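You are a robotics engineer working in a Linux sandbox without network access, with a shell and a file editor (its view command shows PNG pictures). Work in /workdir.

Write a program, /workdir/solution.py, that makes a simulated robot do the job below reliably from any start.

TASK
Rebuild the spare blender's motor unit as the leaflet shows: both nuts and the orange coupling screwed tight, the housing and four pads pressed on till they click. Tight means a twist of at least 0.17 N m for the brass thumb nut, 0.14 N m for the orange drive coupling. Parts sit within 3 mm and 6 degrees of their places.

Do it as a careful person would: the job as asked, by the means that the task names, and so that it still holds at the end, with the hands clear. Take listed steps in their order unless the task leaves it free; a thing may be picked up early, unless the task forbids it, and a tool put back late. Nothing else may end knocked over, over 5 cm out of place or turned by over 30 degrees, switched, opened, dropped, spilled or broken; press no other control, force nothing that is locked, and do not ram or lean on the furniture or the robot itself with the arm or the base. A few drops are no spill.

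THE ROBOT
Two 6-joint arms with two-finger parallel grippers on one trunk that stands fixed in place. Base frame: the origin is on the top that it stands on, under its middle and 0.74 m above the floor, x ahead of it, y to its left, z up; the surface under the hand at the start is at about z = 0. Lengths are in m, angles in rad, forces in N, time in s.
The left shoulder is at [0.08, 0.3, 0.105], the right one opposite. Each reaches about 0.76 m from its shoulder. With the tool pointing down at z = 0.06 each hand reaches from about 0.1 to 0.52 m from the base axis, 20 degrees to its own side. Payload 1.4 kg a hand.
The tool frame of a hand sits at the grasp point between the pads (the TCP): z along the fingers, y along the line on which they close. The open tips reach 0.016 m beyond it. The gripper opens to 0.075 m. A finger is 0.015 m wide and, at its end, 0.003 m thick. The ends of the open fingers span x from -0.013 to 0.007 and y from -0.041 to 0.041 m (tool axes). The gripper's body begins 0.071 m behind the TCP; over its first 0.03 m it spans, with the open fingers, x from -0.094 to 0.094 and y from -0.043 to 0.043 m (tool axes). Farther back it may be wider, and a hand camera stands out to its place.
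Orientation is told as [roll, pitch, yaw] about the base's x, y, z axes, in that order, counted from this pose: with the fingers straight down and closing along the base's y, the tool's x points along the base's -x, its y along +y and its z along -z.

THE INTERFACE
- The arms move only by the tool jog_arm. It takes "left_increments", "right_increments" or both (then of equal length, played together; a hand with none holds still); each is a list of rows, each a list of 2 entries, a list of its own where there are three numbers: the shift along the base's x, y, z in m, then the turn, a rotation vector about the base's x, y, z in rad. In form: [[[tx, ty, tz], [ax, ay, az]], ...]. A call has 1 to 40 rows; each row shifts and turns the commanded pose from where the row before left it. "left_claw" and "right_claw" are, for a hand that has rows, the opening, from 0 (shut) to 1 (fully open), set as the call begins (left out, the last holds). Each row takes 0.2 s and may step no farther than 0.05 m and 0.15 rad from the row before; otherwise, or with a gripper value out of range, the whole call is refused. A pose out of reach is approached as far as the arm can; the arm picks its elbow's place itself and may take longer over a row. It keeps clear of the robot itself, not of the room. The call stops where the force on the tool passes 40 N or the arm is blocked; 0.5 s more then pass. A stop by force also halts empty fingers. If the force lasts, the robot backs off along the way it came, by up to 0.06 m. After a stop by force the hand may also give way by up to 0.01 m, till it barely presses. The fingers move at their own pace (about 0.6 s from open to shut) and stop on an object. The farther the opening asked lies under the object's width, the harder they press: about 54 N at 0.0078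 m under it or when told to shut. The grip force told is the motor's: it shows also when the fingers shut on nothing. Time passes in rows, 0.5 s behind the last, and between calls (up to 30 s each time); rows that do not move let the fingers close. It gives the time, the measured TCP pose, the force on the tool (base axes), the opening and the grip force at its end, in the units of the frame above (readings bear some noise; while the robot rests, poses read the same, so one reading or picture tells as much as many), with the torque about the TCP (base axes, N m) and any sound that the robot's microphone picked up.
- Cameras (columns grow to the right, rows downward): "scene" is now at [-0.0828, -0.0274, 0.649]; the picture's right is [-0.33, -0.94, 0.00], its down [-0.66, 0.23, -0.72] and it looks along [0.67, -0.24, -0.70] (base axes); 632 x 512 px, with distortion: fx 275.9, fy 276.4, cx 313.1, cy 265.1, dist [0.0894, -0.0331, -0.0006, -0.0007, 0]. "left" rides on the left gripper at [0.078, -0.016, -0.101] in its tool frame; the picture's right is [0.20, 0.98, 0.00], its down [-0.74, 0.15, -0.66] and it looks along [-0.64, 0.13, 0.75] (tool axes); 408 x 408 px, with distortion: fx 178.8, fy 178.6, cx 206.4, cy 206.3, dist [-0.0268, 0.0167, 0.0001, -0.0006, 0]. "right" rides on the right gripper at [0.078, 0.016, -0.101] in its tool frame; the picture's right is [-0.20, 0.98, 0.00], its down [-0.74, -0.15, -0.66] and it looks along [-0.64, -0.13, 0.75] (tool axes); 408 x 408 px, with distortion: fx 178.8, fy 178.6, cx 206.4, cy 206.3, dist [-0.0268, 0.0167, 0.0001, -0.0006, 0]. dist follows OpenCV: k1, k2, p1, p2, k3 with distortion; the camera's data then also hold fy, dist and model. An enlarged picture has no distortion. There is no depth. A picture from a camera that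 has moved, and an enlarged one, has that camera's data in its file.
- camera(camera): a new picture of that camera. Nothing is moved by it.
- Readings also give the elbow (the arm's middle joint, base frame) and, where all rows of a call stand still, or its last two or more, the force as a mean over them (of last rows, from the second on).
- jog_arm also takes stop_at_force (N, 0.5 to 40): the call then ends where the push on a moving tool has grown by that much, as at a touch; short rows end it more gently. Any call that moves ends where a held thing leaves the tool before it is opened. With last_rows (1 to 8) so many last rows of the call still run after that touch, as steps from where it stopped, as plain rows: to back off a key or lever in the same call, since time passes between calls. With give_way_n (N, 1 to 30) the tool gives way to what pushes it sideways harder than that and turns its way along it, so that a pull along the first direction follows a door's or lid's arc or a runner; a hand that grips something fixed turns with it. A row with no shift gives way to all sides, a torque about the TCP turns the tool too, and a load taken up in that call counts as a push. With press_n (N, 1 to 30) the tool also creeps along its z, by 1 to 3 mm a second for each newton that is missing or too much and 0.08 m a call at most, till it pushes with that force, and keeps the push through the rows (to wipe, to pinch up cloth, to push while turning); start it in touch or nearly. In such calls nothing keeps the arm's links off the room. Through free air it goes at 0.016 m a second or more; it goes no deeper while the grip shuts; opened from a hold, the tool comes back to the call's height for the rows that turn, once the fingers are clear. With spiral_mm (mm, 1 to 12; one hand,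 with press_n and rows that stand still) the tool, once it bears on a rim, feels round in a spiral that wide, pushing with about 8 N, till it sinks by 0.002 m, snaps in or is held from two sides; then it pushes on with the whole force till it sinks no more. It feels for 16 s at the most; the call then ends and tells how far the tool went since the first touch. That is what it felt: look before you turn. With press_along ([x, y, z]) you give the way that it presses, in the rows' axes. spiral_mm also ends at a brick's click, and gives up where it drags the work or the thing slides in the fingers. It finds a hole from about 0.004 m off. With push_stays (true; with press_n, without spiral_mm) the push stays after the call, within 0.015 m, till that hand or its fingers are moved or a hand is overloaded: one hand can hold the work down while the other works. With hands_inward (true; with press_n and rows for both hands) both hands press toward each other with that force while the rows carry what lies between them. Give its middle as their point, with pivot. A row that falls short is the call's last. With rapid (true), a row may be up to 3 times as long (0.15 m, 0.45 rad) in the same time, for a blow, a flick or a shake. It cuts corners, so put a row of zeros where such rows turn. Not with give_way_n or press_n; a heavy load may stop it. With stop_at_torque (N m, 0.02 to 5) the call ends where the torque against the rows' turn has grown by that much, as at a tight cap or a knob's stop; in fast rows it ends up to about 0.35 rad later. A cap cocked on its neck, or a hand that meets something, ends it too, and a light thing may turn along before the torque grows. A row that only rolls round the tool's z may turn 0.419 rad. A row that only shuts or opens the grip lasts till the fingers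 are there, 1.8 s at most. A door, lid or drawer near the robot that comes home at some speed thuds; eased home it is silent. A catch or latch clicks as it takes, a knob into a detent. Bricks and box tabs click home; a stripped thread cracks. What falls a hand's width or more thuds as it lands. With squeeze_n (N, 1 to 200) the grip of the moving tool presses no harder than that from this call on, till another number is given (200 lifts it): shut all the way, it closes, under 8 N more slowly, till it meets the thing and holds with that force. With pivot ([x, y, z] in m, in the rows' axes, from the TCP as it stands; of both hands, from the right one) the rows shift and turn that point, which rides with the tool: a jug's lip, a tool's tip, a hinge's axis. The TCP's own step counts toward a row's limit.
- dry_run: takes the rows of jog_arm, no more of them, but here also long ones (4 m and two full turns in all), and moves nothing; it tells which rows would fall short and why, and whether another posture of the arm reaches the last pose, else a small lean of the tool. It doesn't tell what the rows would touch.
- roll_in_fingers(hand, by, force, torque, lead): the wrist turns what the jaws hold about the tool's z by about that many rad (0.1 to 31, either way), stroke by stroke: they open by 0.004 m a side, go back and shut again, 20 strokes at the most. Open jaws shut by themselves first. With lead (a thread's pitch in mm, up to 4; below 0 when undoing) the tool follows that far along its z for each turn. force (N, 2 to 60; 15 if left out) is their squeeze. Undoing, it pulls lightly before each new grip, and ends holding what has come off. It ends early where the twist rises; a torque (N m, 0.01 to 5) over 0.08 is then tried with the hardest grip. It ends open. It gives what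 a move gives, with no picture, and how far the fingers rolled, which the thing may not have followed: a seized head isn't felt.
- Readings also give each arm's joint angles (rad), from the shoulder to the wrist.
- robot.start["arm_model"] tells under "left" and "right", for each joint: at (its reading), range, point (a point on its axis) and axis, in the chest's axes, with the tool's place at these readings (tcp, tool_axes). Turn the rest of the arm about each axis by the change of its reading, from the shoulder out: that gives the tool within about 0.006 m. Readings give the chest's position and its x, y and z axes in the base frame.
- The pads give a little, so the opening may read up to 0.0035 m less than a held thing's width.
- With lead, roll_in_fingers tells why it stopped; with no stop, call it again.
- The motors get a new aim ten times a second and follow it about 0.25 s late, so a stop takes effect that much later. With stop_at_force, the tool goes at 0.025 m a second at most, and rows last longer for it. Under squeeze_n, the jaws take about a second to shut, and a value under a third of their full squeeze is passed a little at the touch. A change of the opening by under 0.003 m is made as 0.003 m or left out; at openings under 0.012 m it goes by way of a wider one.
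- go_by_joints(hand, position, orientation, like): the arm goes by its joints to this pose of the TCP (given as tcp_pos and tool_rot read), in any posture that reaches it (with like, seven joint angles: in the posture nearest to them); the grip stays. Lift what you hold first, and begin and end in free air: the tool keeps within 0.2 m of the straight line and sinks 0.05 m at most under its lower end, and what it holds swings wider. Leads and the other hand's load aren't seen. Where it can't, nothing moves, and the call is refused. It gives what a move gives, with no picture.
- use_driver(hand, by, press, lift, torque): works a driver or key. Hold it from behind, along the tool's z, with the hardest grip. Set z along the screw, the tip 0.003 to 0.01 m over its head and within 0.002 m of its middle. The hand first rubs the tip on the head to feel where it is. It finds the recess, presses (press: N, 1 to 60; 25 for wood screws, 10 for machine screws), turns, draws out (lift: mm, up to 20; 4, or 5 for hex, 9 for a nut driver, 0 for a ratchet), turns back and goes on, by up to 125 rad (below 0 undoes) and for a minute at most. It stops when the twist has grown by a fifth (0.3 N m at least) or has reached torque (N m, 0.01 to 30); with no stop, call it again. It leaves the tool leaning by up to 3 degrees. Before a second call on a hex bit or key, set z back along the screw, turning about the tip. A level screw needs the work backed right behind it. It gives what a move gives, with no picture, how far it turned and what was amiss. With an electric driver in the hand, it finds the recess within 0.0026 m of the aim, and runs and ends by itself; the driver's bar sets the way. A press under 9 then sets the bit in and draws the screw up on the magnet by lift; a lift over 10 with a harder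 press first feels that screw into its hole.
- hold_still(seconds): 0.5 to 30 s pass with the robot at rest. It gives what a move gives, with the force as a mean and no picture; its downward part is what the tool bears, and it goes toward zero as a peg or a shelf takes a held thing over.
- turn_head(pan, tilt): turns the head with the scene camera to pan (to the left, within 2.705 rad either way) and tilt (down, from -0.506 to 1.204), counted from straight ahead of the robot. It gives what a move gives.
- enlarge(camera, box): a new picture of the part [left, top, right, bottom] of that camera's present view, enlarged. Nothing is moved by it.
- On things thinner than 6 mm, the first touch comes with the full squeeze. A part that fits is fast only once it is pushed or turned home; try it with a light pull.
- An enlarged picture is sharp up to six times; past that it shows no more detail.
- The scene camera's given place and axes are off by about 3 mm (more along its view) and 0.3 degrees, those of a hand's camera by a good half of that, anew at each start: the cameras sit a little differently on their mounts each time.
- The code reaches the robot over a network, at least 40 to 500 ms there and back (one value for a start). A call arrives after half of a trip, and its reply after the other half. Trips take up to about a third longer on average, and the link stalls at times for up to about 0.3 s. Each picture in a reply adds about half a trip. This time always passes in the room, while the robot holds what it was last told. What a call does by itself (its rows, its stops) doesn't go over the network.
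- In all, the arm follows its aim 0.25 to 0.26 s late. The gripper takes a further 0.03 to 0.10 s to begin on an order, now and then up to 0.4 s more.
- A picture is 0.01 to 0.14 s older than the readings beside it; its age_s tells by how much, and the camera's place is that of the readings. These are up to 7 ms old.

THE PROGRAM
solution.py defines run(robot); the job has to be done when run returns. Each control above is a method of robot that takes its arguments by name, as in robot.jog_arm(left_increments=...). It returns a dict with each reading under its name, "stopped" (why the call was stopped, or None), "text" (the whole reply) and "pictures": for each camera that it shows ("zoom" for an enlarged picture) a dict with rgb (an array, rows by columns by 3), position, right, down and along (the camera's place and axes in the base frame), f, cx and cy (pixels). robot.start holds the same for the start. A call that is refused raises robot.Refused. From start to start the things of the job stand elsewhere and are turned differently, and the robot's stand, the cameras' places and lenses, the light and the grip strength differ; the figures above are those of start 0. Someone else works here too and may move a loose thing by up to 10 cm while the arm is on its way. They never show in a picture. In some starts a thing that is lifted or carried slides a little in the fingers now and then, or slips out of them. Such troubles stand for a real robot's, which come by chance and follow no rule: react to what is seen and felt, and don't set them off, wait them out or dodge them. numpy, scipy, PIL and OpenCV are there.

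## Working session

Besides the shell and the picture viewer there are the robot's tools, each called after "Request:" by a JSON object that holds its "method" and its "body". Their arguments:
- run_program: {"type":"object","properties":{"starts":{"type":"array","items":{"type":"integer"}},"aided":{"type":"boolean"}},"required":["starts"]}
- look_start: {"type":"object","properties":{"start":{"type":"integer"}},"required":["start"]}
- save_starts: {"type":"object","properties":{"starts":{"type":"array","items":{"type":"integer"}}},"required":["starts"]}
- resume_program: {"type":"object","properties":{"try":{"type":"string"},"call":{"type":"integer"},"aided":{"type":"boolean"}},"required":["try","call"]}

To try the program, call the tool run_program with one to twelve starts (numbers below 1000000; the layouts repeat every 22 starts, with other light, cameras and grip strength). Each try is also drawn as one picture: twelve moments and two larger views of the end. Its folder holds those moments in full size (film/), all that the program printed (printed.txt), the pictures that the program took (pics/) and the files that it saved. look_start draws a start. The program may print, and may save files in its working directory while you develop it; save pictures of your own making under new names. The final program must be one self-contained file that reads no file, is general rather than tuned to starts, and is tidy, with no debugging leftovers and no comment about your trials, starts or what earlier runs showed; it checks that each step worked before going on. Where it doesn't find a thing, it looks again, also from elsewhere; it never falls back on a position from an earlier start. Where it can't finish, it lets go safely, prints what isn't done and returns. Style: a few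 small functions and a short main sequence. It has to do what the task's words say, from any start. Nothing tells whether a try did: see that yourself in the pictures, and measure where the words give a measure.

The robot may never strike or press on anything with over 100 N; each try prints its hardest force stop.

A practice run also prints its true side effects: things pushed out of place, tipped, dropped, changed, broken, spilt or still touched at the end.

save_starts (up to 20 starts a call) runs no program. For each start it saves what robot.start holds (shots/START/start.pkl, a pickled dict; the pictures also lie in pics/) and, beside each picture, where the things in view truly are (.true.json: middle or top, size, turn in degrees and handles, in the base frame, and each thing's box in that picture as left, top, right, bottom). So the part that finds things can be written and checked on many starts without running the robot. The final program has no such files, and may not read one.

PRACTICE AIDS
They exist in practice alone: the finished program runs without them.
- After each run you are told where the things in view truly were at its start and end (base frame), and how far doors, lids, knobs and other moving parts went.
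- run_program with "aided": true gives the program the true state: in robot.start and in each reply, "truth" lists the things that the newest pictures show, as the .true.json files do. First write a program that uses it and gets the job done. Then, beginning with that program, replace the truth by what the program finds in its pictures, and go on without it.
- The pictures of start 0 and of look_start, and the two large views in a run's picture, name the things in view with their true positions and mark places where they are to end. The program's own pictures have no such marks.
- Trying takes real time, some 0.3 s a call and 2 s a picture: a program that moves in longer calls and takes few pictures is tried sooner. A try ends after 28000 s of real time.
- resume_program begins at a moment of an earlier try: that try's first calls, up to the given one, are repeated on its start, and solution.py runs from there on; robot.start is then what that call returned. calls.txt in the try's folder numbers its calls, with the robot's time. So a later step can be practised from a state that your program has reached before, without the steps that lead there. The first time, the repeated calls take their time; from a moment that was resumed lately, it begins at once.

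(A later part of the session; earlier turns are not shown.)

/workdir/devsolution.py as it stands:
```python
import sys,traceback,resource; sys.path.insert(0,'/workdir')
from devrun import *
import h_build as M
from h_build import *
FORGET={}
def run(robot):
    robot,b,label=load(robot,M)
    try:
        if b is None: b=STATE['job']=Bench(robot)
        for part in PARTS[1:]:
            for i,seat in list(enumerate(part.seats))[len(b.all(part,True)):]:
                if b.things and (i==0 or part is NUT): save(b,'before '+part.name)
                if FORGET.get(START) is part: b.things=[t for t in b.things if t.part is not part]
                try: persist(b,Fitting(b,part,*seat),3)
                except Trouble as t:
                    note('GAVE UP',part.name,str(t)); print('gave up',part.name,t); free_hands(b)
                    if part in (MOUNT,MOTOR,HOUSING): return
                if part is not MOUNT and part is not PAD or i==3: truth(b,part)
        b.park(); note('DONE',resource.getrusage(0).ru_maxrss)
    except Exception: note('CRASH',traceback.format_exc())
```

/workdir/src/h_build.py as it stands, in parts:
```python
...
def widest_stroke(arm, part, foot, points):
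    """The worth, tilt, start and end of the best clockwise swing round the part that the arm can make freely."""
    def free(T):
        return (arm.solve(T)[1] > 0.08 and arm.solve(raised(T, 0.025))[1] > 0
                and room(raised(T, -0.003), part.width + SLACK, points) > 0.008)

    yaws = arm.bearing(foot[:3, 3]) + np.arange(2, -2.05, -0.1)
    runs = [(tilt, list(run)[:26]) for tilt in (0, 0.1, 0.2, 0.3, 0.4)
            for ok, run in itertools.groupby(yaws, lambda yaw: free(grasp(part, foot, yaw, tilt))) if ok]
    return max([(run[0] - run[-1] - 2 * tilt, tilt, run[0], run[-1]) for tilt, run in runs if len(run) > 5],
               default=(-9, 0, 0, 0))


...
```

```bash
cd /workdir && cat src/c_parts.py src/c_search.py src/d_arm.py
```

```text
from b_vision import *  # dev


# ---------------------------------------------------------------- the parts

class Part:
    """A kind of part. Its frame is at the middle of its foot; the switch's side of the unit is -x.

    colour: that of the first solid's top, as in tint().
    grip: the width between the fingers, the height of their tips over the foot, the top of what they hold.
    seats: (x, y, z, entry) in the chassis's frame, where entry is the foot's height as it meets its guide.
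    period: the turn after which it looks the same, 0 if it is round.
    across: the heading of the hand that it has to be gripped with, if any.
    """

    def __init__(self, name, shape, colour, grip, seats, period=0.0, squeeze=25, across=None):
        self.name, self.shape, self.colour = name, shape, np.array(colour, np.float32)
        self.period, self.squeeze, self.across = period, squeeze, across
        self.width, self.tips, self.top = np.array(grip) * MM
        self.seats = [(pose(np.array(s[:3]) * MM), (s[3] - s[2]) * MM) for s in seats]
        self.surface = np.vstack([s.surface for s in shape])
        self.radius, self.height = norm(self.surface[:, :2], axis=1).max(), self.surface[:, 2].max()
        self.envelope = hull(self.surface)


def tube(r, bore, height):
    return [Solid(0, 0, 0, height, r, shows="tbs"), hole(0, 0, height, bore)]


CORNERS = [(1, 1), (-1, -1), (1, -1), (-1, 1)]
PINS = [(22 * a, 46 * b, 88 if a == b else 80.3) for a, b in CORNERS]
PEGS = [(44 * a, 44 * b) for a, b in CORNERS]
PEG = [Solid(0, 0, 0.3, 6.6, 3.6, shows="bs"), hole(0, 0, 7.6, 2.6)]

CHASSIS = Part("chassis", [
    Solid(0, 0, 4.6, 14.7, 29.7, (78.5, 78.5), shows="tbs"),
    Solid(52.3, 0, 14.7, 25.4, 14), hole(52.3, 0, 25.4, 11.2),
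    *[Solid(-66.3, y, 14.7, 30.1, 2.6) for y in (17, -17)],
    *[Solid(x, y, 14.7, 59.3, 7.5, flare=1.6) for x, y, _ in PINS],
    *[Solid(x, y, 59.3, top, 3 if top > 85 else 2.7) for x, y, top in PINS],
], (0, 0.04, -1.05), grip=(0, 0, 0), seats=[(0, 0, 0, 0)], period=2 * np.pi)
CAPACITOR = Part("capacitor", [Solid(0, 0, 0, 41.3, 11, shows="tbs"), hole(0, 0, 42, 7.95)],
                 (0.2, -1.3, -0.2), grip=(22, 26, 41), seats=[(52.3, 0, 14.5, 25.4)])
SWITCH = Part("switch", [
    Solid(0, 0, 0, 42, 0, (9, 25), shows="tbs"), hole(0, 17.15, 42, 3.5), hole(0, -17.15, 42, 3.5),
    Solid(-13.5, 0, 7, 27, 0, (4.4, 10), shows=""),
    Mark(*[(-18, 11.3 * np.cos(a), 17.2 + 11.3 * np.sin(a)) for a in np.linspace(0, 2 * np.pi, 17)]),
], (0, 0, -1.45), grip=(18, 32, 42), seats=[(-66.3, 0, 14.5, 30.1)], period=2 * np.pi, across=np.pi / 2)
MOUNT = Part("mount", tube(9, 3.5, 10), (0.95, -0.27, -1.15), grip=(18, 2.5, 10),
             seats=[(x, y, 59.1, top) for x, y, top in PINS], squeeze=12)
MOTOR = Part("motor", [
    Solid(0, 0, 51.8, 55, 0, (32, 56), shows="tbs"), Solid(0, 0, 0, 51.8, 6, (28, 28), shows=""),
    Solid(0, 0, 55, 74.8, 14.85), Solid(0, 0, 74.8, 128, 3.85), *[hole(x, y, 55, 3.65) for x, y, _ in PINS],
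], (0.06, -0.09, -0.8), grip=(29.7, 58, 75), seats=[(0, 0, 17.6, 36.2)], period=np.pi, squeeze=54)
NUT = Part("nut", [
    Solid(0, 0, 13.4, 14, 11, shows="t"), Solid(0, 0, 3.9, 13.4, 11.45, shows="bs"), hole(0, 0, 14, 3.35),
    Solid(0, 0, 0, 3.9, 7.1, shows="b"),
], (0.3, -1.35, -0.9), grip=(22.8, 4, 14), seats=[(x, y, 72.2, top) for x, y, top in PINS[:2]])
FAN = Part("fan", [Solid(0, 0, 0, 2, 29, shows="t"), Solid(0, 0, 2, 18.5, 10), hole(0, 0, 18.5, 4.4)],
           (-0.65, 0.46, -1.15), grip=(20, 10, 18.5), seats=[(0, 0, 92.3, 145.6)])
HOUSING = Part("housing", [
    Solid(0, 0, 99.3, 103.8, 27, (66.6, 66.6), shows="t"), Solid(0, 0, 2.3, 99.3, 21.8, (67.1, 67.1), 7.9, "tbs"),
    Solid(0, 0, 103.8, 118.5, 21), hole(0, 0, 118.5, 5.8), *[Solid(x, y, 103.8, 111.5, 3.5) for x, y in PEGS],
    Mark((-75, -26, 2.3), (-71.6, -26, 44.2), (-71.6, 26, 44.2), (-75, 26, 2.3)),
], (0.04, -0.02, -1.45), grip=(42, 106, 118), seats=[(0, 0, 14, 55)], period=2 * np.pi, squeeze=54)
RING = Part("ring", tube(29, 21.6, 11.5), (0.04, -0.08, 0.1), grip=(58, 2.5, 11.5), seats=[(0, 0, 118, 132.5)])
WASHER = Part("washer", tube(14, 4.3, 3.8), (-0.76, -0.56, -0.5), grip=(28, -2.2, 4), seats=[(0, 0, 132.5, 146)])
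COUPLING = Part("coupling", [
    Solid(0, 0, 0, 12, 15.4, shows="t"), Solid(0, 0, 0, 11, 16, shows="bs"), hole(0, 0, 12, 4.25),
    Solid(0, 0, 12, 18, 0.5, shows=""),
], (0.7, -1.2, -0.8), grip=(32, 3, 12), seats=[(0, 0, 136.3, 146)])
PAD = Part("pad", [Solid(0, 0, 0, 13.2, 9, shows="tbs"), Solid(0, 0, 0, 8.1, 9.2, shows="t")], (-0.02, 0.04, -0.26),
           grip=(18, 4, 14), seats=[(x, y, 118.5, 125.5) for x, y in PEGS], squeeze=12)
PARTS = [CHASSIS, CAPACITOR, SWITCH, MOUNT, MOTOR, NUT, FAN, HOUSING, RING, WASHER, COUPLING, PAD]


class Thing:
    """One part and where it is."""

    def __init__(self, part, T):
        self.part, self.T, self.z, self.seated = part, T, T[2, 3], part is CHASSIS

    def __str__(self):
        return self.part.name

    def surface(self):
        return apply(self.T, self.part.surface)

    def bodies(self):
        return bodies(self.part.shape, self.T)


# ---------------------------------------------------------------- the hand, in its tool frame

TIP = 0.014
FINGER = np.array([(7, 0, 14), (7, 2.5, 14), (-8, 0, 15), (-8, 2.5, 15), (8, 0, -63), (8, 24, -55),
                   (4, 25, -63), (-62, 0, -63), (-50, 24, -63)])


def box(low, high):
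    return np.array(list(itertools.product(*zip(low, high))))


@functools.lru_cache(None)
def hand_hulls(opening):
    """The corners and planes of the two fingers, the gripper's body and its camera, at an opening in mm."""
    half = max(45, opening / 2 + 26)
    blocks = [(FINGER + (0, opening / 2, 0)) * (1, s, 1) for s in (1, -1)]
    blocks += [box((-85, -half, -190), (9, half, -64)), box((9, -38, -135), (102, 38, -88))]
    return np.vstack(blocks) * MM, [hull(b * MM) for b in blocks]


def finger_wires(opening):
    """The fingers' edges that the hand's own camera sees, at an opening in mm."""
    lines = [[(6.45, 2.85, 12.5), (6.6, 7.45, -13.5), (6.55, 22.5, -49.5)],
             [(-6.35, 0, 13.5), (-42.4, 0, -34.5)], [(6.4, 0, 13.4), (-5.3, 0, 14.4)]]
    return [Wire(*(np.array(line) + (0, opening / 2, 0)) * (1, s, 1)) for line in lines for s in (1, -1)]
from c_parts import *  # dev


# ---------------------------------------------------------------- finding things

BENCH = (0.04, -0.72), (0.6, 0.6)  # what the arms can reach
MAT = 0.008
MAT_COLOUR = np.array((-0.25, 0.06, -0.52), np.float32)
STAND = 0.008  # the washer waits on a stand


def bench_grid(cell, z):
    (x0, y0), (x1, y1) = BENCH
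    return np.stack(np.meshgrid(np.arange(x0, x1, cell), np.arange(y0, y1, cell), [z], indexing="ij"), -1)[:, :, 0]


def panorama(enlarge, rows=2, columns=5, f=1100):
    """One sharp view of the bench, pieced together from enlarged ones."""
    xs, ys = (np.linspace(a, b, n + 1) for a, b, n in zip(*BENCH, (rows, columns)))
    views = [enlarge(box((x0, y0, 0), (x1, y1, 0.02)), 0.01)
             for x0, x1 in zip(xs, xs[1:]) for y0, y1 in zip(ys, ys[1:])]
    corners = np.vstack([(np.array([(0, 0), v.rgb.shape[1::-1]]) - v.centre) * f / v.f for v in views])
    low, size = corners.min(0), np.ptp(corners, axis=0).astype(int)
    rgb = np.zeros((*size[::-1], 3), np.uint8)
    for v in sorted(views, key=lambda v: v.f):
        cv2.warpAffine(v.rgb, np.c_[np.eye(2) * f / v.f, -v.centre * f / v.f - low], tuple(size), rgb,
                       borderMode=cv2.BORDER_TRANSPARENT)
    return View({"rgb": rgb, "f": f, "cx": -low[0], "cy": -low[1]}, views[0].T, views[0].blockers)


def table_tone(view):
    pixels = view.pixels(bench_grid(0.01, 0))
    tones = view.sample(pixels)[view.inside(pixels)]
    ranked = tones[np.argsort(tones.sum(1))]
    return ranked[int(0.75 * len(ranked)):int(0.95 * len(ranked))].mean(0)


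def tint(tones, white):
    """A colour against the table's: the logarithms of red / green, blue / green and green."""
    r, g, b = np.moveaxis(2 * np.log(tones / white), -1, 0)
    return np.stack([r - g, b - g, g], -1)


def likeness(tints, colour):
    spread = np.array([1, 1, 0], np.float32) * (0.1 + 0.2 * norm(colour[:2])) + np.float32((0, 0, 0.45))
    return np.exp(-0.5 * (((tints - colour) / spread) ** 2).sum(-1))


def find_mats(view):
    """The mats that the parts lie on, each as the corners of a rectangle."""
    grid = bench_grid(0.004, MAT)
    tints = tint(view.sample(view.pixels(grid)), table_tone(view))
    mask = (norm(tints[..., :2] - MAT_COLOUR[:2], axis=-1) < 0.12).astype(np.uint8)
    mask = cv2.morphologyEx(mask, cv2.MORPH_OPEN, np.ones((3, 3)))
    outlines = cv2.findContours(mask, cv2.RETR_EXTERNAL, cv2.CHAIN_APPROX_SIMPLE)[0]
    return [np.float32(cv2.boxPoints(cv2.minAreaRect(c))[:, ::-1] * 0.004 + BENCH[0])
            for c in outlines if cv2.contourArea(c) * 0.004 ** 2 > 0.025]


def spots(view, part, z, count):
    """The poses at height z where the outline and the colour of the part's top suit the view best."""
    face, cell = part.shape[0], 0.002 if part.radius > 0.05 else 0.001
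    grid = bench_grid(cell, z + face.size[3] * MM)
    (h, w), m = grid.shape[:2], int(part.radius / cell) + 2
    tones = view.sample(view.pixels(grid))
    edges = np.pad(edge_maps(tones, 1), ((0, 0), (m, m), (m, m)))
    colour = np.pad(likeness(tint(tones, table_tone(view)), part.colour), m)
    P, D = (c[::len(c) // 40 + 1] for c in face.rims[0])
    best, yaws = np.zeros((2, h, w), np.float32)
    for yaw in np.arange(0, np.pi, 3 * cell / part.radius) if part.period else [0]:
        R = turn((0, 0, yaw))[:2].T
        outer, inner = (np.round(k * P @ R / cell).astype(int) + m for k in (1, 0.85))
        score = sum(edges[b, i:i + h, j:j + w] for b, (i, j) in zip(direction_bins(D @ R * (1, -1)), outer))
        score *= sum(colour[i:i + h, j:j + w] for i, j in inner) / len(P) ** 2
        yaws[score > best], best = yaw, np.maximum(best, score)
    for _ in range(count):
        i, j = np.unravel_index(best.argmax(), best.shape)
        if best[i, j] > 0.15:
            yield standing(*grid[i, j, :2], z, yaws[i, j]), best[i, j]
        cv2.circle(best, (int(j), int(i)), min(m, 15), 0, -1)


def sightings(view, part, ground, count):
    """Up to count places where the part stands, the likeliest first; ground gives the bench's height at a pose."""
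    found = []
    for T, promise in spots(view, part, MAT, count + 2) if count else ():
        T = view.slid(T, ground(T) + STAND * (part is WASHER))
        fits = [(T @ standing(0, 0, 0, yaw), 0) for yaw in np.arange(0, max(part.period, 0.1), np.pi / 2)]
        for _ in range(2):
            fits = [fit(view, part.shape, near, (0.01, 0.005, 0.01, 0.05), 0.004) for near, _ in fits]
        seen, score = max(fits, key=lambda f: (f[1] - 0.3) * len(view.outline(part.shape, f[0])[0]))
        note("spot", part.name, score, promise, seen[:3, 3])
        if score > 0.5 and all(norm(gap(seen, other)[:2]) > part.radius for _, other in found):
            found.append((score * promise, view.slid(upright(seen), T[2, 3])))
    return [T for _, T in sorted(found, key=lambda f: -f[0])[:count]]
from c_search import *  # dev


# ---------------------------------------------------------------- an arm

JOINTS = [0, 1, 3, 4, 5, 6]
REST = np.array([0, 0, 1, 1, 1, 0]) * np.pi / 2  # the joint angles at which AXES and LINKS are given
AXES = np.eye(3)[[2, 1, 1, 1, 0, 2]]
LINKS = np.array([(20, 0, 0), (0, 0, 264), (245, 0, 60), (0, 0, -74), (0, 0, 0), (-44, 0, -166.3)]) * MM
FRICTION = np.array([0.0045, 0.011, 0.01, 0.0055, 0.0045, 0.006])  # how far each joint trails its aim
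STIFFNESS = np.array([80, 80, 80, 10, 10, 10])  # N m for each rad that a joint is off its aim
FULL_OPENING = 0.075
SPARE = 0.016  # how much wider than a part the fingers open for it


class Arm:
    """One arm. Its joint readings are off by offsets, which it learns from what its camera sees."""

    def __init__(self, robot, side, readings):
        self.robot, self.side, self.readings = robot, side, readings
        model = robot.start["arm_model"][side]
        self.limits = np.array(model["range"])[JOINTS]
        self.base = np.array([*model["point"][0][:2], 0]) + robot.start["chest position"]
        mirror = np.sign(model["axis"][0][2])
        self.signs = np.array([mirror, 1, 1, 1, -mirror, -mirror])
        self.offsets, self.doubt = np.zeros(6), np.eye(6) * 0.03 ** 2
        self.mount = inv(self.forward(self.q)[0]) @ camera_pose(robot.start["pictures"][side])
        self.aim, self.clicked = self.q, False
        self.held = self.hold = self.taken_at = None

    @property
    def q(self):
        """The joint readings, made finer by the reading of the tool's place."""
        q = np.array(self.readings[self.side + "_joint angles"])[JOINTS]
        T, J = self.forward(q)
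        return q + 0.7 * np.linalg.pinv(J[:3]) @ (self.readings[self.side + "_tcp_pos"] - T[:3, 3])

    @property
    def opening(self):
        return self.readings[self.side + "_grip_width"]

    @property
    def tool(self):
        return self.tool_at(self.q)

    def tool_at(self, q):
        return self.forward(q + self.offsets)[0]

    def bearing(self, point):
        return np.arctan2(point[1] - self.base[1], point[0] - self.base[0])

    def forward(self, q):
        """The tool's pose at these joint angles, and its Jacobian."""
        R, points, axes = np.eye(3), [self.base], []
        for axis, link, angle in zip(AXES * self.signs[:, None], LINKS, q - REST):
            axes.append(R @ axis)
            R = R @ turn(axis * angle)
            points.append(points[-1] + R @ link)
        return pose(points[-1], R @ DOWN), np.c_[np.cross(axes, points[-1] - np.array(points[:-1])), axes].T

    def solve(self, T):
        """The joint readings at which the tool is truly at T, and how far they stay inside their limits."""
        wrist = T[:3, 3] - T[:3, :3] @ DOWN @ LINKS[5]
        bearing = self.bearing(wrist)
        back = turn((0, 0, -bearing))
        R = back @ T[:3, :3] @ DOWN
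        pitch, lean, roll = np.arctan2(R[0, 2], R[2, 2]), np.arcsin(-R[1, 2]), np.arctan2(R[1, 0], R[1, 1])
        x, _, z = back @ (wrist - self.base) - LINKS[0] - turn((0, pitch, 0)) @ LINKS[3]
        upper, fore = norm(LINKS[1:3], axis=1)
        cosine = (x * x + z * z - upper ** 2 - fore ** 2) / (2 * upper * fore)
        bend = np.arccos(np.clip(cosine, -1, 1))
        shoulder = np.arctan2(x, z) - np.arctan2(fore * np.sin(bend), upper + fore * np.cos(bend))
        elbow = bend - np.arctan2(LINKS[2, 0], LINKS[2, 2])
        q = REST + self.signs * (bearing, shoulder, elbow, pitch - shoulder - elbow, lean, roll) - self.offsets
        return q, min(0.9 - cosine, *(q - self.limits[:, 0]), *(self.limits[:, 1] - q))

    def learn(self, seen, known, doubt):
        """Improve the offsets from a thing seen at one pose and known, within doubt (shift, turn), at another."""
        tool, J = self.forward(self.q + self.offsets)
        J[:3] += np.cross(J[3:].T, seen[:3, 3] - tool[:3, 3]).T
        gain = self.doubt @ J.T @ inv(J @ self.doubt @ J.T + np.diag(np.square(doubt)))
        self.offsets = self.offsets + gain @ gap(seen, known)
        self.doubt = self.doubt - gain @ J @ self.doubt
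        return self.tool @ inv(tool) @ seen

    # -- moving

    def call(self, control, **arguments):
        """Use a control, listening for a click and watching that what is held stays in the fingers."""
        try:
            reply = getattr(self.robot, control)(**arguments)
        except self.robot.Refused as refusal:
            raise Trouble(f"the {self.side} arm refused a move: {refusal}") from refusal
        self.readings.update(reply)
        self.clicked |= bool(re.search("heard:.*(snap|click)", reply["text"]))
        if self.held and (self.opening < self.held.part.width / 2 or "left the tool" in (reply["stopped"] or "")):
            lost, self.held = self.held, None
            self.grip(lost.part.width + SPARE)
            raise Trouble(f"the {lost} slipped out of the fingers")
        return reply

    def play(self, path, pace=0.035, spin=0.14, opening=None, origin=None, **options):
        """Jog through these joint readings, from origin or from where the arm is; tells why it stopped, if it did."""
        path = [self.q if origin is None else origin, *path]
        rows, poses = [], [self.forward(q)[0] for q in path]
        for A, B in zip(poses, poses[1:]):
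            step = gap(A, B)
            n = int(max(norm(step[:3]) / pace, norm(step[3:]) / spin)) + 1
            rows += [[list(step[:3] / n), list(step[3:] / n)]] * n
        if opening is not None:
            options[self.side + "_claw"] = float(np.clip(opening / FULL_OPENING, 0, 1))
        for i in range(0, len(rows), 40):
            reply = self.call("jog_arm", **{self.side + "_increments": rows[i:i + 40]}, **options)
            if reply["stopped"]:
                break
        self.aim = self.q if reply["stopped"] else self.aim + path[-1] - path[0]
        return reply["stopped"] or ""

    def joints_for(self, T):
        q, slack = self.solve(T)
        if slack < -0.03:
            raise Trouble(f"the {self.side} arm cannot reach {np.round(T[:3, 3], 3)}")
        return q

    def move(self, *poses, **options):
        return self.play([self.joints_for(T) for T in poses], **options)

    def glide(self, poses, **options):
        """Follow the poses closely, each joint aiming ahead by what its friction takes. Relax before the first."""
        path = np.array([self.joints_for(T) for T in poses])
        return self.play(path + FRICTION * np.tanh(np.gradient(path, axis=0) / 0.003), origin=self.aim, **options)

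    def grip(self, opening, squeeze=200):
        self.play([self.q], opening=opening, squeeze_n=squeeze)

    def press(self, force, seconds, **options):
        """Sink and push down with this force; gives the reply."""
        rows = {self.side + "_increments": [[[0, 0, 0], [0, 0, 0]]] * round(seconds / 0.2)}
        return self.call("jog_arm", **rows, press_n=force, press_along=[0, 0, -1], **options)

    def give(self, q):
        """How far the joints' aims have to lead for each newton of a push straight down."""
        return -self.forward(q + self.offsets)[1][2] / STIFFNESS

    def strength(self, q):
        """The hardest push down that the arm can give at these joint angles."""
        return min(35, 0.12 / -(self.forward(q + self.offsets)[1][2] @ self.give(q)))

    def push(self, least):
        """Push straight down, harder and harder till a click is heard, and ease off again."""
        self.relax()
        q = self.aim
        for force in np.linspace(least - 8, min(least + 10, self.strength(q)), 5):
            if self.clicked or self.play([q + self.give(q) * force] * 2, 0.008, 0.04, origin=self.aim):
                break
            note("pushed", force, gap(self.tool_at(q), self.tool), self.readings[self.side + "_ft_force"])
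        self.relax()

    def relax(self):
        """Make the arm aim at where it is, so that it no longer pushes or springs on when it comes free."""
        aim, now = self.q, [self.readings[f"{self.side}_{name}"] for name in ("tcp_pos", "tool_rot", "joint angles")]
        self.call("go_by_joints", hand=self.side, position=list(now[0]), orientation=list(now[1]), like=list(now[2]))
        self.aim = aim

    def line_up(self, T, within, tries=6):
        """Bring the tool to T from above, again and again till the joints' friction leaves it close enough."""
        q = self.joints_for(T)
        back = np.sign(self.solve(raised(T, 0.005))[0] - q) * (0, 0.03, 0.03, 0.02, 0, 0) + (0.02, 0, 0, 0, 0.02, 0.02)
        for attempt in range(tries):
            self.play([q + back * share for share in (1, 1, 0.5, 0.25, 0.125, 0)])
            miss = gap(self.tool, T)
            if norm(miss[:2]) < within * (1 + 0.15 * attempt) and abs(miss[2]) < 0.0015:
                break
        note("line_up", attempt, miss)

    # -- seeing

    def bodies(self):
        return [planes @ inv(self.tool) for planes in hand_hulls(round(self.opening / MM))[1]]

    def view(self, points, margin=0.01):
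        """An enlarged picture from the hand's camera that holds these points."""
        wide = self.robot.start["pictures"][self.side]
        return zoom(self.robot, self.side, wide, self.tool @ self.mount, points, margin, self.bodies()[:3])

    def find_mount(self):
        """Measure where the camera sits, from the edges of the open fingers."""
        tool, wires = self.tool, finger_wires(self.opening / MM)
        view = self.view(apply(tool, box((-0.007, -0.045, -0.035), (0.007, 0.045, TIP))), 0.004)
        view.blockers = []
        T, score = fit(view, wires, tool, (0.003, 0.003, 0.002, 0.002), 0.004)
        if score > 0.4:
            self.mount = inv(T) @ tool @ self.mount
```

```bash
cd /workdir && cat src/e_plan.py src/f_bench.py src/g_job.py
```

```text
from d_arm import *  # dev


# ---------------------------------------------------------------- planning

HOVER = 0.014  # how far over its guide a part arrives
AROUND = np.arange(-9, 10) * 0.2


def room(tool, opening, points, load=None):
    """The clearance between these points and the hand, with the planes of what it carries."""
    corners, planes = hand_hulls(round(opening / MM))
    local = apply(inv(tool), points)
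    near = local[np.einsum("ij,ij->i", local, local) < 0.2 ** 2]
    high = apply(tool, corners[corners[:, 2] < 0])[:, 2].min() - MAT
    return min(high, clearance(near, planes + ([] if load is None else [load])))


def grasp(part, T, yaw, tilt):
    """The tool pose that holds a part which stands at T."""
    tips = part.tips + 0.006 * abs(np.sin(tilt))
    overlap = min((part.top - tips) / 2, 0.007)
    middle = pointing(T[:3, 3] + (0, 0, tips + overlap), yaw, tilt)
    return middle @ pose((0.001, 0, overlap / np.cos(tilt) - TIP))


def awkwardness(arm, tool, lift, opening, points):
    """What it costs to work at this tool pose, coming from lift higher up; infinite where the arm cannot."""
    q, slack = arm.solve(tool)
    if slack < 0.06 or (slack := min(slack, arm.solve(raised(tool, lift))[1])) < 0.04:
        return np.inf
    free = min(room(raised(tool, dz), opening, points) for dz in (0, lift / 2))
    return (0.15 * abs(q[5]) + 2 * max(0, 0.15 - slack)
            + 40 * max(0, 0.012 - free) + 1000 * max(0, 0.001 - free))


def plan_grip(arm, part, start, goal, lift, points):
    """The cost and the tool poses (at start, at goal) of the best way to move a part; it ends coming down by lift."""
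    best = (np.inf, None, None)
    nearby = [points[norm(points[:, :2] - T[:2, 3], axis=1) < 0.16] for T in (start, goal)]
    picks = yaw_of(start) + part.across + np.array([0, np.pi]) if part.across else arm.bearing(start[:3, 3]) + AROUND
    for tilt in np.arange(0, 1.05, 0.1):
        @functools.cache
        def option(at_goal, yaw):
            tool = grasp(part, goal if at_goal else start, yaw, tilt)
            return awkwardness(arm, tool, lift if at_goal else 0.04, part.width + SPARE, nearby[at_goal]), tool

        for yaw in picks if tilt < best[0] else ():
            cost, pick = option(False, yaw)
            if cost + tilt < best[0]:
                yaws = (yaw + yaw_of(goal) - yaw_of(start) + np.arange(0, 6, part.period) if part.period
                        else arm.bearing(goal[:3, 3]) + AROUND)
                more, place = min((option(True, y) for y in yaws), key=lambda o: o[0])
                best = min(best, (cost + more + tilt, pick, place), key=lambda o: o[0])
    return best
from e_plan import *  # dev


# ---------------------------------------------------------------- the bench: what is where, and getting there

PARKED = np.array([0, -0.6, 1.4, 0.8, np.pi / 2, 0])  # hands up, out of the scene camera's way
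MAST = Solid(-5, 0, 0, 400, 30, flare=20).surface
SHOULDER = Solid(0, 0, 0, 200, 75).surface


def fences(places):
    """Points round the parts' area that keep the hands off whatever stands beside and behind it."""
    (_, y0), (x1, y1) = np.min(places, 0) / MM, np.max(places, 0) / MM
    walls = [Solid(350, y1 + 75, 0, 95, 1, (220, 30)), Solid(300, y0 - 135, 0, 400, 1, (300, 4)),
             Solid(x1 + 95, (y0 + y1) / 2, 0, 260, 1, (4, (y1 - y0) / 2))]
    return np.vstack([wall.surface for wall in walls])


class Bench:
    def __init__(self, robot):
        self.robot, self.readings = robot, dict(robot.start)
        self.arms = [Arm(robot, side, self.readings) for side in ("left", "right")]
        self.fixed = np.vstack([MAST] + [SHOULDER + (*arm.base[:2], 0) for arm in self.arms])
        self.things, self.mats, self.wide, self.calibrated = [], [], None, False

    def all(self, part, seated=False):
        return [t for t in self.things if t.part is part and t.seated == seated]

    def built(self, part):
        return self.all(part, seated=True)[0]

    def ground(self, T):
        return MAT * any(cv2.pointPolygonTest(mat, tuple(T[:2, 3]), False) > 0 for mat in self.mats)

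    def obstacles(self, without=None):
        skip = [without] + [arm.held for arm in self.arms]
        return np.vstack([self.fixed] + [t.surface() for t in self.things if t not in skip])

    def put(self, thing, T):
        """Note a new pose; what is built in moves with the unit."""
        change = T @ inv(thing.T)
        for t in [t for t in self.things if t.seated] if thing.seated else [thing]:
            t.T = change @ t.T

    # -- seeing

    def scene(self, points, margin):
        """An enlarged picture from the scene camera that holds these points."""
        blockers = [b for arm in self.arms for b in arm.bodies()]
        return zoom(self.robot, "scene", self.wide, camera_pose(self.wide), points, margin, blockers)

    def park(self):
        for arm in self.arms:
            if self.things:
                self.travel(arm, PARKED, FULL_OPENING)
            else:
                arm.play(np.linspace(arm.q - (0, 0.3, 0, 0, 0, 0), PARKED, 16), opening=FULL_OPENING)
                arm.find_mount()

    def survey(self):
        """Raise the hands, and find the unit and all the parts that are still to be built in."""
        self.park()
        self.robot.turn_head(pan=-0.1, tilt=1.0)
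        self.wide = self.robot.camera(camera="scene")["pictures"]["scene"]
        view = panorama(self.scene)
        self.mats = self.mats or find_mats(view)
        self.things = [t for t in self.things if t.seated]
        if self.things:
            self.follow_unit(view)
        for part in PARTS:
            wanted = len(part.seats) - len(self.all(part, seated=True))
            self.things += [Thing(part, T) for T in sightings(view, part, self.ground, wanted)]
        note("survey", view, self.things)
        if not self.all(CHASSIS, seated=True):
            self.search(CHASSIS)

    def follow_unit(self, view):
        """Find the chassis again, or the housing once that covers it."""
        cover = (self.all(HOUSING, seated=True) or self.all(CHASSIS, seated=True))[0]
        places = [cover.T] + [T @ standing(0, 0, 0, yaw) for T, _ in spots(view, cover.part, cover.z, 2)
                              for yaw in np.arange(4) * np.pi / 2]
        T, score = max((self.locate(view, cover, (0.01, 0.003, 0.005, 0.05), 0.012, T) for T in places),
                       key=lambda f: f[1] - 0.04 * min(1, abs(gap(f[0], cover.T)[5])))
        note("unit", cover, view, T, score)
        if score > 0.45:
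            self.put(cover, view.slid(upright(T), cover.z))
        view.blockers += [b for t in self.things for b in t.bodies()]

    def locate(self, view, thing, doubt, reach, near=None):
        """Fit a thing to a view, allowing for what stands round it and for what the hands hold."""
        held = [arm.held for arm in self.arms if arm.held]
        for arm in self.arms:
            if arm.held:
                arm.held.T = arm.tool @ arm.hold
        others = [t for t in self.things if t is not thing and norm(gap(t.T, thing.T)[:2]) < 0.2]
        shape = thing.part.shape + [Shield(b @ thing.T) for t in others if t not in held for b in t.bodies()]
        carried = [b for t in others if t in held for b in t.bodies()]
        start, fits = thing.T if near is None else near, []
        for dz in np.array([0, 0.5, -0.5, 1, -1]) * doubt[1] if doubt[1] > 0.003 else [0]:
            T, score = fit(view, shape, pose(view.T[:3, 2] * dz) @ start, doubt, reach, carried)
            fits.append(fit(view, shape, T, doubt, 0.005, carried) if reach > 0.01 else (T, score))
            if fits[-1][1] > 0.65:
                break
        return max(fits, key=lambda f: f[1])

    def look(self, arm, thing, reach, anchor=False):
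        """Measure a standing thing with the arm's camera, and improve the arm's offsets by it."""
        big = thing.part.radius > 0.05
        view = arm.view(thing.surface(), reach)
        T, score = self.locate(view, thing, (reach, reach, 0.05 if anchor else 0.012, 0.05), reach)
        note("look", thing, view, T, score)
        if score < 0.45:
            raise Trouble(f"the {thing} is not where it was")
        side, level = 0.004 if anchor else 0.008 if reach > 0.01 else 1, 0.003 if big else 1
        T = arm.learn(T, upright(thing.T, thing.z), (side, side, 0.0015, level, level, 0.006 if anchor else 1))
        view.T = arm.tool @ arm.mount
        if not anchor:
            self.put(thing, T if big else upright(view.slid(T, thing.z)))

    def look_at_held(self, arm):
        """Measure how the held thing sits in the fingers, leaving out its sides, which they squash."""
        thing = arm.held
        view = arm.view(apply(arm.tool @ arm.hold, thing.part.surface), 0.008)
        view.blockers = [planes - (0, 0, 0, 0.002) for planes in view.blockers]
        T, score = self.locate(view, thing, (0.002, 0.002, 0.02, 0.03), 0.004)
        note("held", thing, view, T, score)
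        if score < 0.25:
            raise Trouble(f"the {thing} is not in the fingers as it was")
        thing.T, arm.hold = T, inv(arm.tool) @ T
        return view

    def calibrate(self):
        """Fence the parts' area in, and learn each arm's offsets from the large part nearest to it."""
        self.fixed = np.vstack([self.fixed, fences([t.T[:2, 3] for t in self.things])])
        large = [t for t in self.things if t.part.radius > 0.05]
        for arm in self.arms:
            thing = min(large, key=lambda t: norm(t.T[:2, 3] - arm.base[:2]) + 0.1 * (t.part is not CHASSIS))
            for yaw in (0, 0.5):
                self.visit(arm, thing.T[:3, 3], yaw)
                self.look(arm, thing, 0.035, anchor=True)
                note("offsets", arm.offsets)
        self.calibrated = True

    def search(self, part):
        """Look for a part with the hands' cameras, from one place after another."""
        for arm, reach, yaw in itertools.product(self.arms, (0.3, 0.46), (0.2, -0.4, -1)):
            self.visit(arm, arm.base + turn((0, 0, yaw * np.sign(arm.base[1]))) @ (reach, 0, 0.03))
            view = panorama(arm.view)
            view.blockers += [b for t in self.things for b in t.bodies()]
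            for T in sightings(view, part, self.ground, 1):
                self.things.append(Thing(part, T))
                note("search", self.things[-1], view, T, 1.0)
                return self.things[-1:]
        raise Trouble(f"no {part.name} is to be found")

    # -- moving

    def visit(self, arm, point, yaw=0.0):
        """Hold the hand's camera over whatever stands at a point, turned by yaw from the arm's own bearing."""
        points, yaw = self.obstacles(), yaw + arm.bearing(point)
        top = points[norm(points[:, :2] - point[:2], axis=1) < 0.06, 2].max(initial=point[2])
        place = (point[0] - 0.06 * np.cos(yaw), point[1] - 0.06 * np.sin(yaw), top + 0.06)
        poses = [pointing(place, yaw, tilt) for tilt in np.arange(0.1, 1, 0.1)]
        self.travel(arm, arm.joints_for(next((T for T in poses if arm.solve(T)[1] > 0.1), poses[-1])))

    def travel(self, arm, end, opening=None):
        """Go to these joint angles, lifting the arm as high as the things on the way need."""
        for other in self.arms:
            if other is not arm and end is not PARKED and abs(other.q - PARKED).max() > 0.1:
                self.travel(other, PARKED)
        start, points, wide = arm.q, self.obstacles(), max(arm.opening, opening or 0)
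        load = arm.held and arm.held.part.envelope @ inv(arm.hold)
        line = np.linspace(start, end, int(abs(end - start).max() / 0.07) + 2)

        def free(q):
            tool = arm.tool_at(q)
            foot = tool @ arm.hold if arm.held else raised(tool, -TIP)
            return min(room(tool, wide, points, load), foot[2, 3] - MAT)

        ends = [(arm.tool_at(q)[:3, 3], free(q)) for q in (start, end)]

        def lack(q):
            wanted = min(0.025, *(0.7 * c + 0.3 * norm(arm.tool_at(q)[:3, 3] - p) for p, c in ends))
            return max(0, wanted - free(q))

        def lifted(angle):
            return line - np.outer(np.clip(line[:, 1] - PARKED[1], 0, angle), np.eye(6)[1])

        lift = 0.35 if end is PARKED else min([0, 0.07, 0.15, 0.25, 0.35, 0.5],
                                              key=lambda angle: max(map(lack, lifted(angle))) + 0.01 * angle)
        stopped = arm.play([*lifted(lift), end], opening=opening)
        arm.doubt += np.eye(6) * (0.006 * abs(end - start).max()) ** 2
        note("travel", arm.side, lift, max(map(lack, lifted(lift))), stopped, gap(arm.tool_at(end), arm.tool))
        if norm(gap(arm.tool, arm.tool_at(end))[:3]) > 0.03:
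            raise Trouble(f"the {arm.side} arm was stopped on its way")
from f_bench import *  # dev


# ---------------------------------------------------------------- handling parts

GUIDES = {FAN: MOTOR, RING: HOUSING, WASHER: HOUSING, COUPLING: HOUSING, PAD: HOUSING}  # else the chassis


def take(bench, arm, thing, planned):
    """Grip a thing with the tool turned as planned, and lift it."""
    part, offset = thing.part, planned[:3, 3] - thing.T[:3, 3]
    over = part.top - part.tips
    bench.travel(arm, arm.joints_for(raised(planned, over + 0.02)), opening=part.width + SPARE)
    bench.look(arm, thing, 0.025)
    yaw = wrap(yaw_of(thing.T) + part.across - yaw_of(planned @ pose(R=DOWN)), np.pi) if part.across else 0
    R = turn((0, 0, yaw)) @ planned[:3, :3]
    arm.line_up(pose(thing.T[:3, 3] + offset + (0, 0, over + 0.006), R), 0.003)
    bench.look(arm, thing, 0.004)
    T = pose(thing.T[:3, 3] + offset, R)
    for _ in range(3):
        arm.move(T, pace=0.006)
        if norm(gap(arm.tool, T)[:3]) < 0.0018:
            break
    note("at grip", gap(T, arm.tool))
    arm.grip(0, part.squeeze)
    note("gripped", arm.opening, arm.readings[arm.side + "_finger_force"], gap(T, arm.tool))
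    if abs(arm.opening - part.width + 0.002) > 0.004:
        arm.grip(part.width + SPARE)
        raise Trouble(f"the fingers did not close on the {thing}")
    arm.held, arm.hold, arm.taken_at = thing, inv(arm.tool) @ thing.T, (thing.T, T)
    arm.hold[1, 3] = 0
    arm.move(raised(arm.tool, 0.025), pace=0.01)


def let_go(arm):
    thing = arm.held
    thing.T, arm.held = arm.tool @ arm.hold, None
    arm.grip(thing.part.width + SPARE)
    arm.move(raised(arm.tool, thing.part.top - thing.part.tips + 0.015), pace=0.01)


def tool_for(arm, T, planned):
    """The tool pose that puts the held thing at T, turned as near to the plan as its shape allows."""
    yaw, period = yaw_of(inv(T) @ planned @ arm.hold), arm.held.part.period
    return T @ standing(0, 0, 0, yaw - (wrap(yaw, period) if period else 0)) @ inv(arm.hold)


def set_down(bench, arm, spot, planned):
    """Stand the held thing on the bench."""
    thing = arm.held
    bench.travel(arm, arm.joints_for(tool_for(arm, raised(spot, 0.02), planned)))
    arm.move(tool_for(arm, raised(spot, 0.008), planned), pace=0.006)
    arm.move(tool_for(arm, raised(spot, -0.006), planned), pace=0.004)
    note("set down", gap(spot, arm.tool @ arm.hold), arm.readings[arm.side + "_ft_force"])
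    arm.relax()
    let_go(arm)
    thing.T, thing.z = upright(thing.T, spot[2, 3]), spot[2, 3]


def relay_spot(bench):
    """A free, level place on the bench that both arms reach well."""
    points = bench.obstacles()[::5]
    places = [standing(x, y, 0) for x in np.arange(0.12, 0.3, 0.02) for y in np.arange(-0.14, 0.15, 0.02)]

    def cost(T):
        edge = min([abs(cv2.pointPolygonTest(mat, tuple(T[:2, 3]), True)) for mat in bench.mats], default=1)
        free = min(norm(points[:, :2] - T[:2, 3], axis=1).min() - 0.11, edge - 0.045, 0)
        return max(norm(T[:2, 3] - arm.base[:2]) for arm in bench.arms) - 10 * free

    T = min(places, key=cost)
    return raised(T, bench.ground(T))


def choose_grip(bench, thing, goal, lift):
    """The arm and the tool poses for moving a thing to its goal; out of easy reach, it is passed on first."""
    points = bench.obstacles(thing)

    def best(start, end, height):
        return min(((*plan_grip(arm, thing.part, start, end, height, points), arm) for arm in bench.arms),
                   key=lambda plan: plan[0])

    cost, pick, place, arm = best(thing.T, goal, lift)
    note("plan", thing, arm.side, cost)
    if cost > 0.6 and thing.part.radius < 0.05 and thing.part is not WASHER:
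        spot = relay_spot(bench)
        first, second = best(thing.T, spot, 0.03), best(spot, goal, lift)
        note("relay", spot[:3, 3], first[0], second[0])
        if first[0] + second[0] < cost - 0.25:
            _, pick, place, arm = first
            take(bench, arm, thing, pick)
            set_down(bench, arm, spot, place)
            cost, pick, place, arm = best(thing.T, goal, lift)
    if cost > 5:
        raise Trouble(f"no arm can bring the {thing} to its place")
    return arm, pick, place


def watch_housing(bench, arm):
    """Measure the held housing and the chassis with the scene camera, as the housing blinds the hand's."""
    housing, chassis, T = arm.held, bench.built(CHASSIS), arm.tool @ arm.hold
    view = bench.scene(np.vstack([apply(T, HOUSING.surface), chassis.surface()]), 0.015)
    if T[2, 3] > 0.1:
        T, score = bench.locate(view, chassis, (0.01, 0.002, 0.002, 0.02), 0.025)
        note("scene", chassis, view, T, score)
        if score < 0.4:
            raise Trouble("the chassis is not where it was")
        bench.put(chassis, upright(T))
    T, score = bench.locate(view, housing, (0.005, 0.005, 0.03, 0.03), 0.025)
    note("scene", housing, view, T, score)
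    if score < 0.4:
        raise Trouble("the housing is not in the fingers as it was")
    arm.hold = inv(arm.tool) @ T
```

```bash
cd /workdir && sed -i 's/run\[0\] - run\[-1\] - 2 \* tilt/run[0] - run[-1] - 2.5 * tilt/' src/h_build.py && cp -r src src_v023 && diff solution.py devsolution.py && echo same && cat lg.sh stats.py fails.py
```

```text
same
#!/bin/bash
# lg.sh run from to [grep -v pattern]
awk -v a=$2 -v b=$3 '$1>=a && $1<=b' runs/$1/log.txt | grep -v "${4:-line_up\|TRUE chassis}" | sed -e 's/; the commanded pose is now the measured one//' -e 's/  */ /g' -e 's/< jog_arm //' | cut -c1-${5:-150}
import sys,re,glob,numpy as np,collections
np.set_printoptions(linewidth=200,suppress=True,precision=1)
S=collections.defaultdict(list); F=collections.defaultdict(list)
ENT=dict(capacitor=10.9,switch=15.6,mount=21,motor=18.6,nut=15.8,fan=53,housing=41,ring=14.5,washer=13.5,coupling=9.7,pad=7)
vec=lambda s:np.array(s.split(),float)
for f in [f for r in sys.argv[1:] for f in glob.glob(f'runs/{r}_*/log.txt')]:
    L=open(f).read().split('\n'); first=None; sp=False
    for l in L:
        if m:=re.search(r'lowered (\w+) to (\S+) at \[([^]]*)\]',l):
            if first is None: first=vec(m[3])
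        if 'SPIRAL' in l: sp=True
        if m:=re.search(r'SEEN (\w+) \[([^]]*)\]',l):
            S[m[1]].append([*vec(m[2]),sp]); 
            if first is not None: F[m[1]].append([*first,sp])
            first=None; sp=False
for k,v in S.items():
    v=np.array(v); g=v[v[:,3]==0]; f=np.array(F[k])
    print(f'{k:10s} n={len(v)} spirals={int(v[:,3].sum())} seen mean',g[:,:3].mean(0),'sd',g[:,:3].std(0),'zmax %.1f'%g[:,2].max(),'| caught at',' '.join(str(x[:3]).replace('  ',' ') for x in f[f[:,3]==1][:9]))
import sys,glob,re
from mont import mont
run=sys.argv[1]; pat=sys.argv[2]; fs=[]
for d in sorted(glob.glob(f'runs/{run}_start*'),key=lambda d:int(d.split('start')[1])):
    L=open(d+'/log.txt').read().split('\n')
    for a,b in zip(L,L[1:]):
        m=re.search(r'#(\d+)',a)
        if 'TROUBLE' in b and m and re.search(pat,a):
            fs.append(f'{d}/v/{int(m[1]):03d}.jpg'); print(d[9:],re.sub(' +',' ',a)[:120])
mont(fs[:int(sys.argv[3]) if len(sys.argv)>3 else 12],'/tmp/a.png',4)
```

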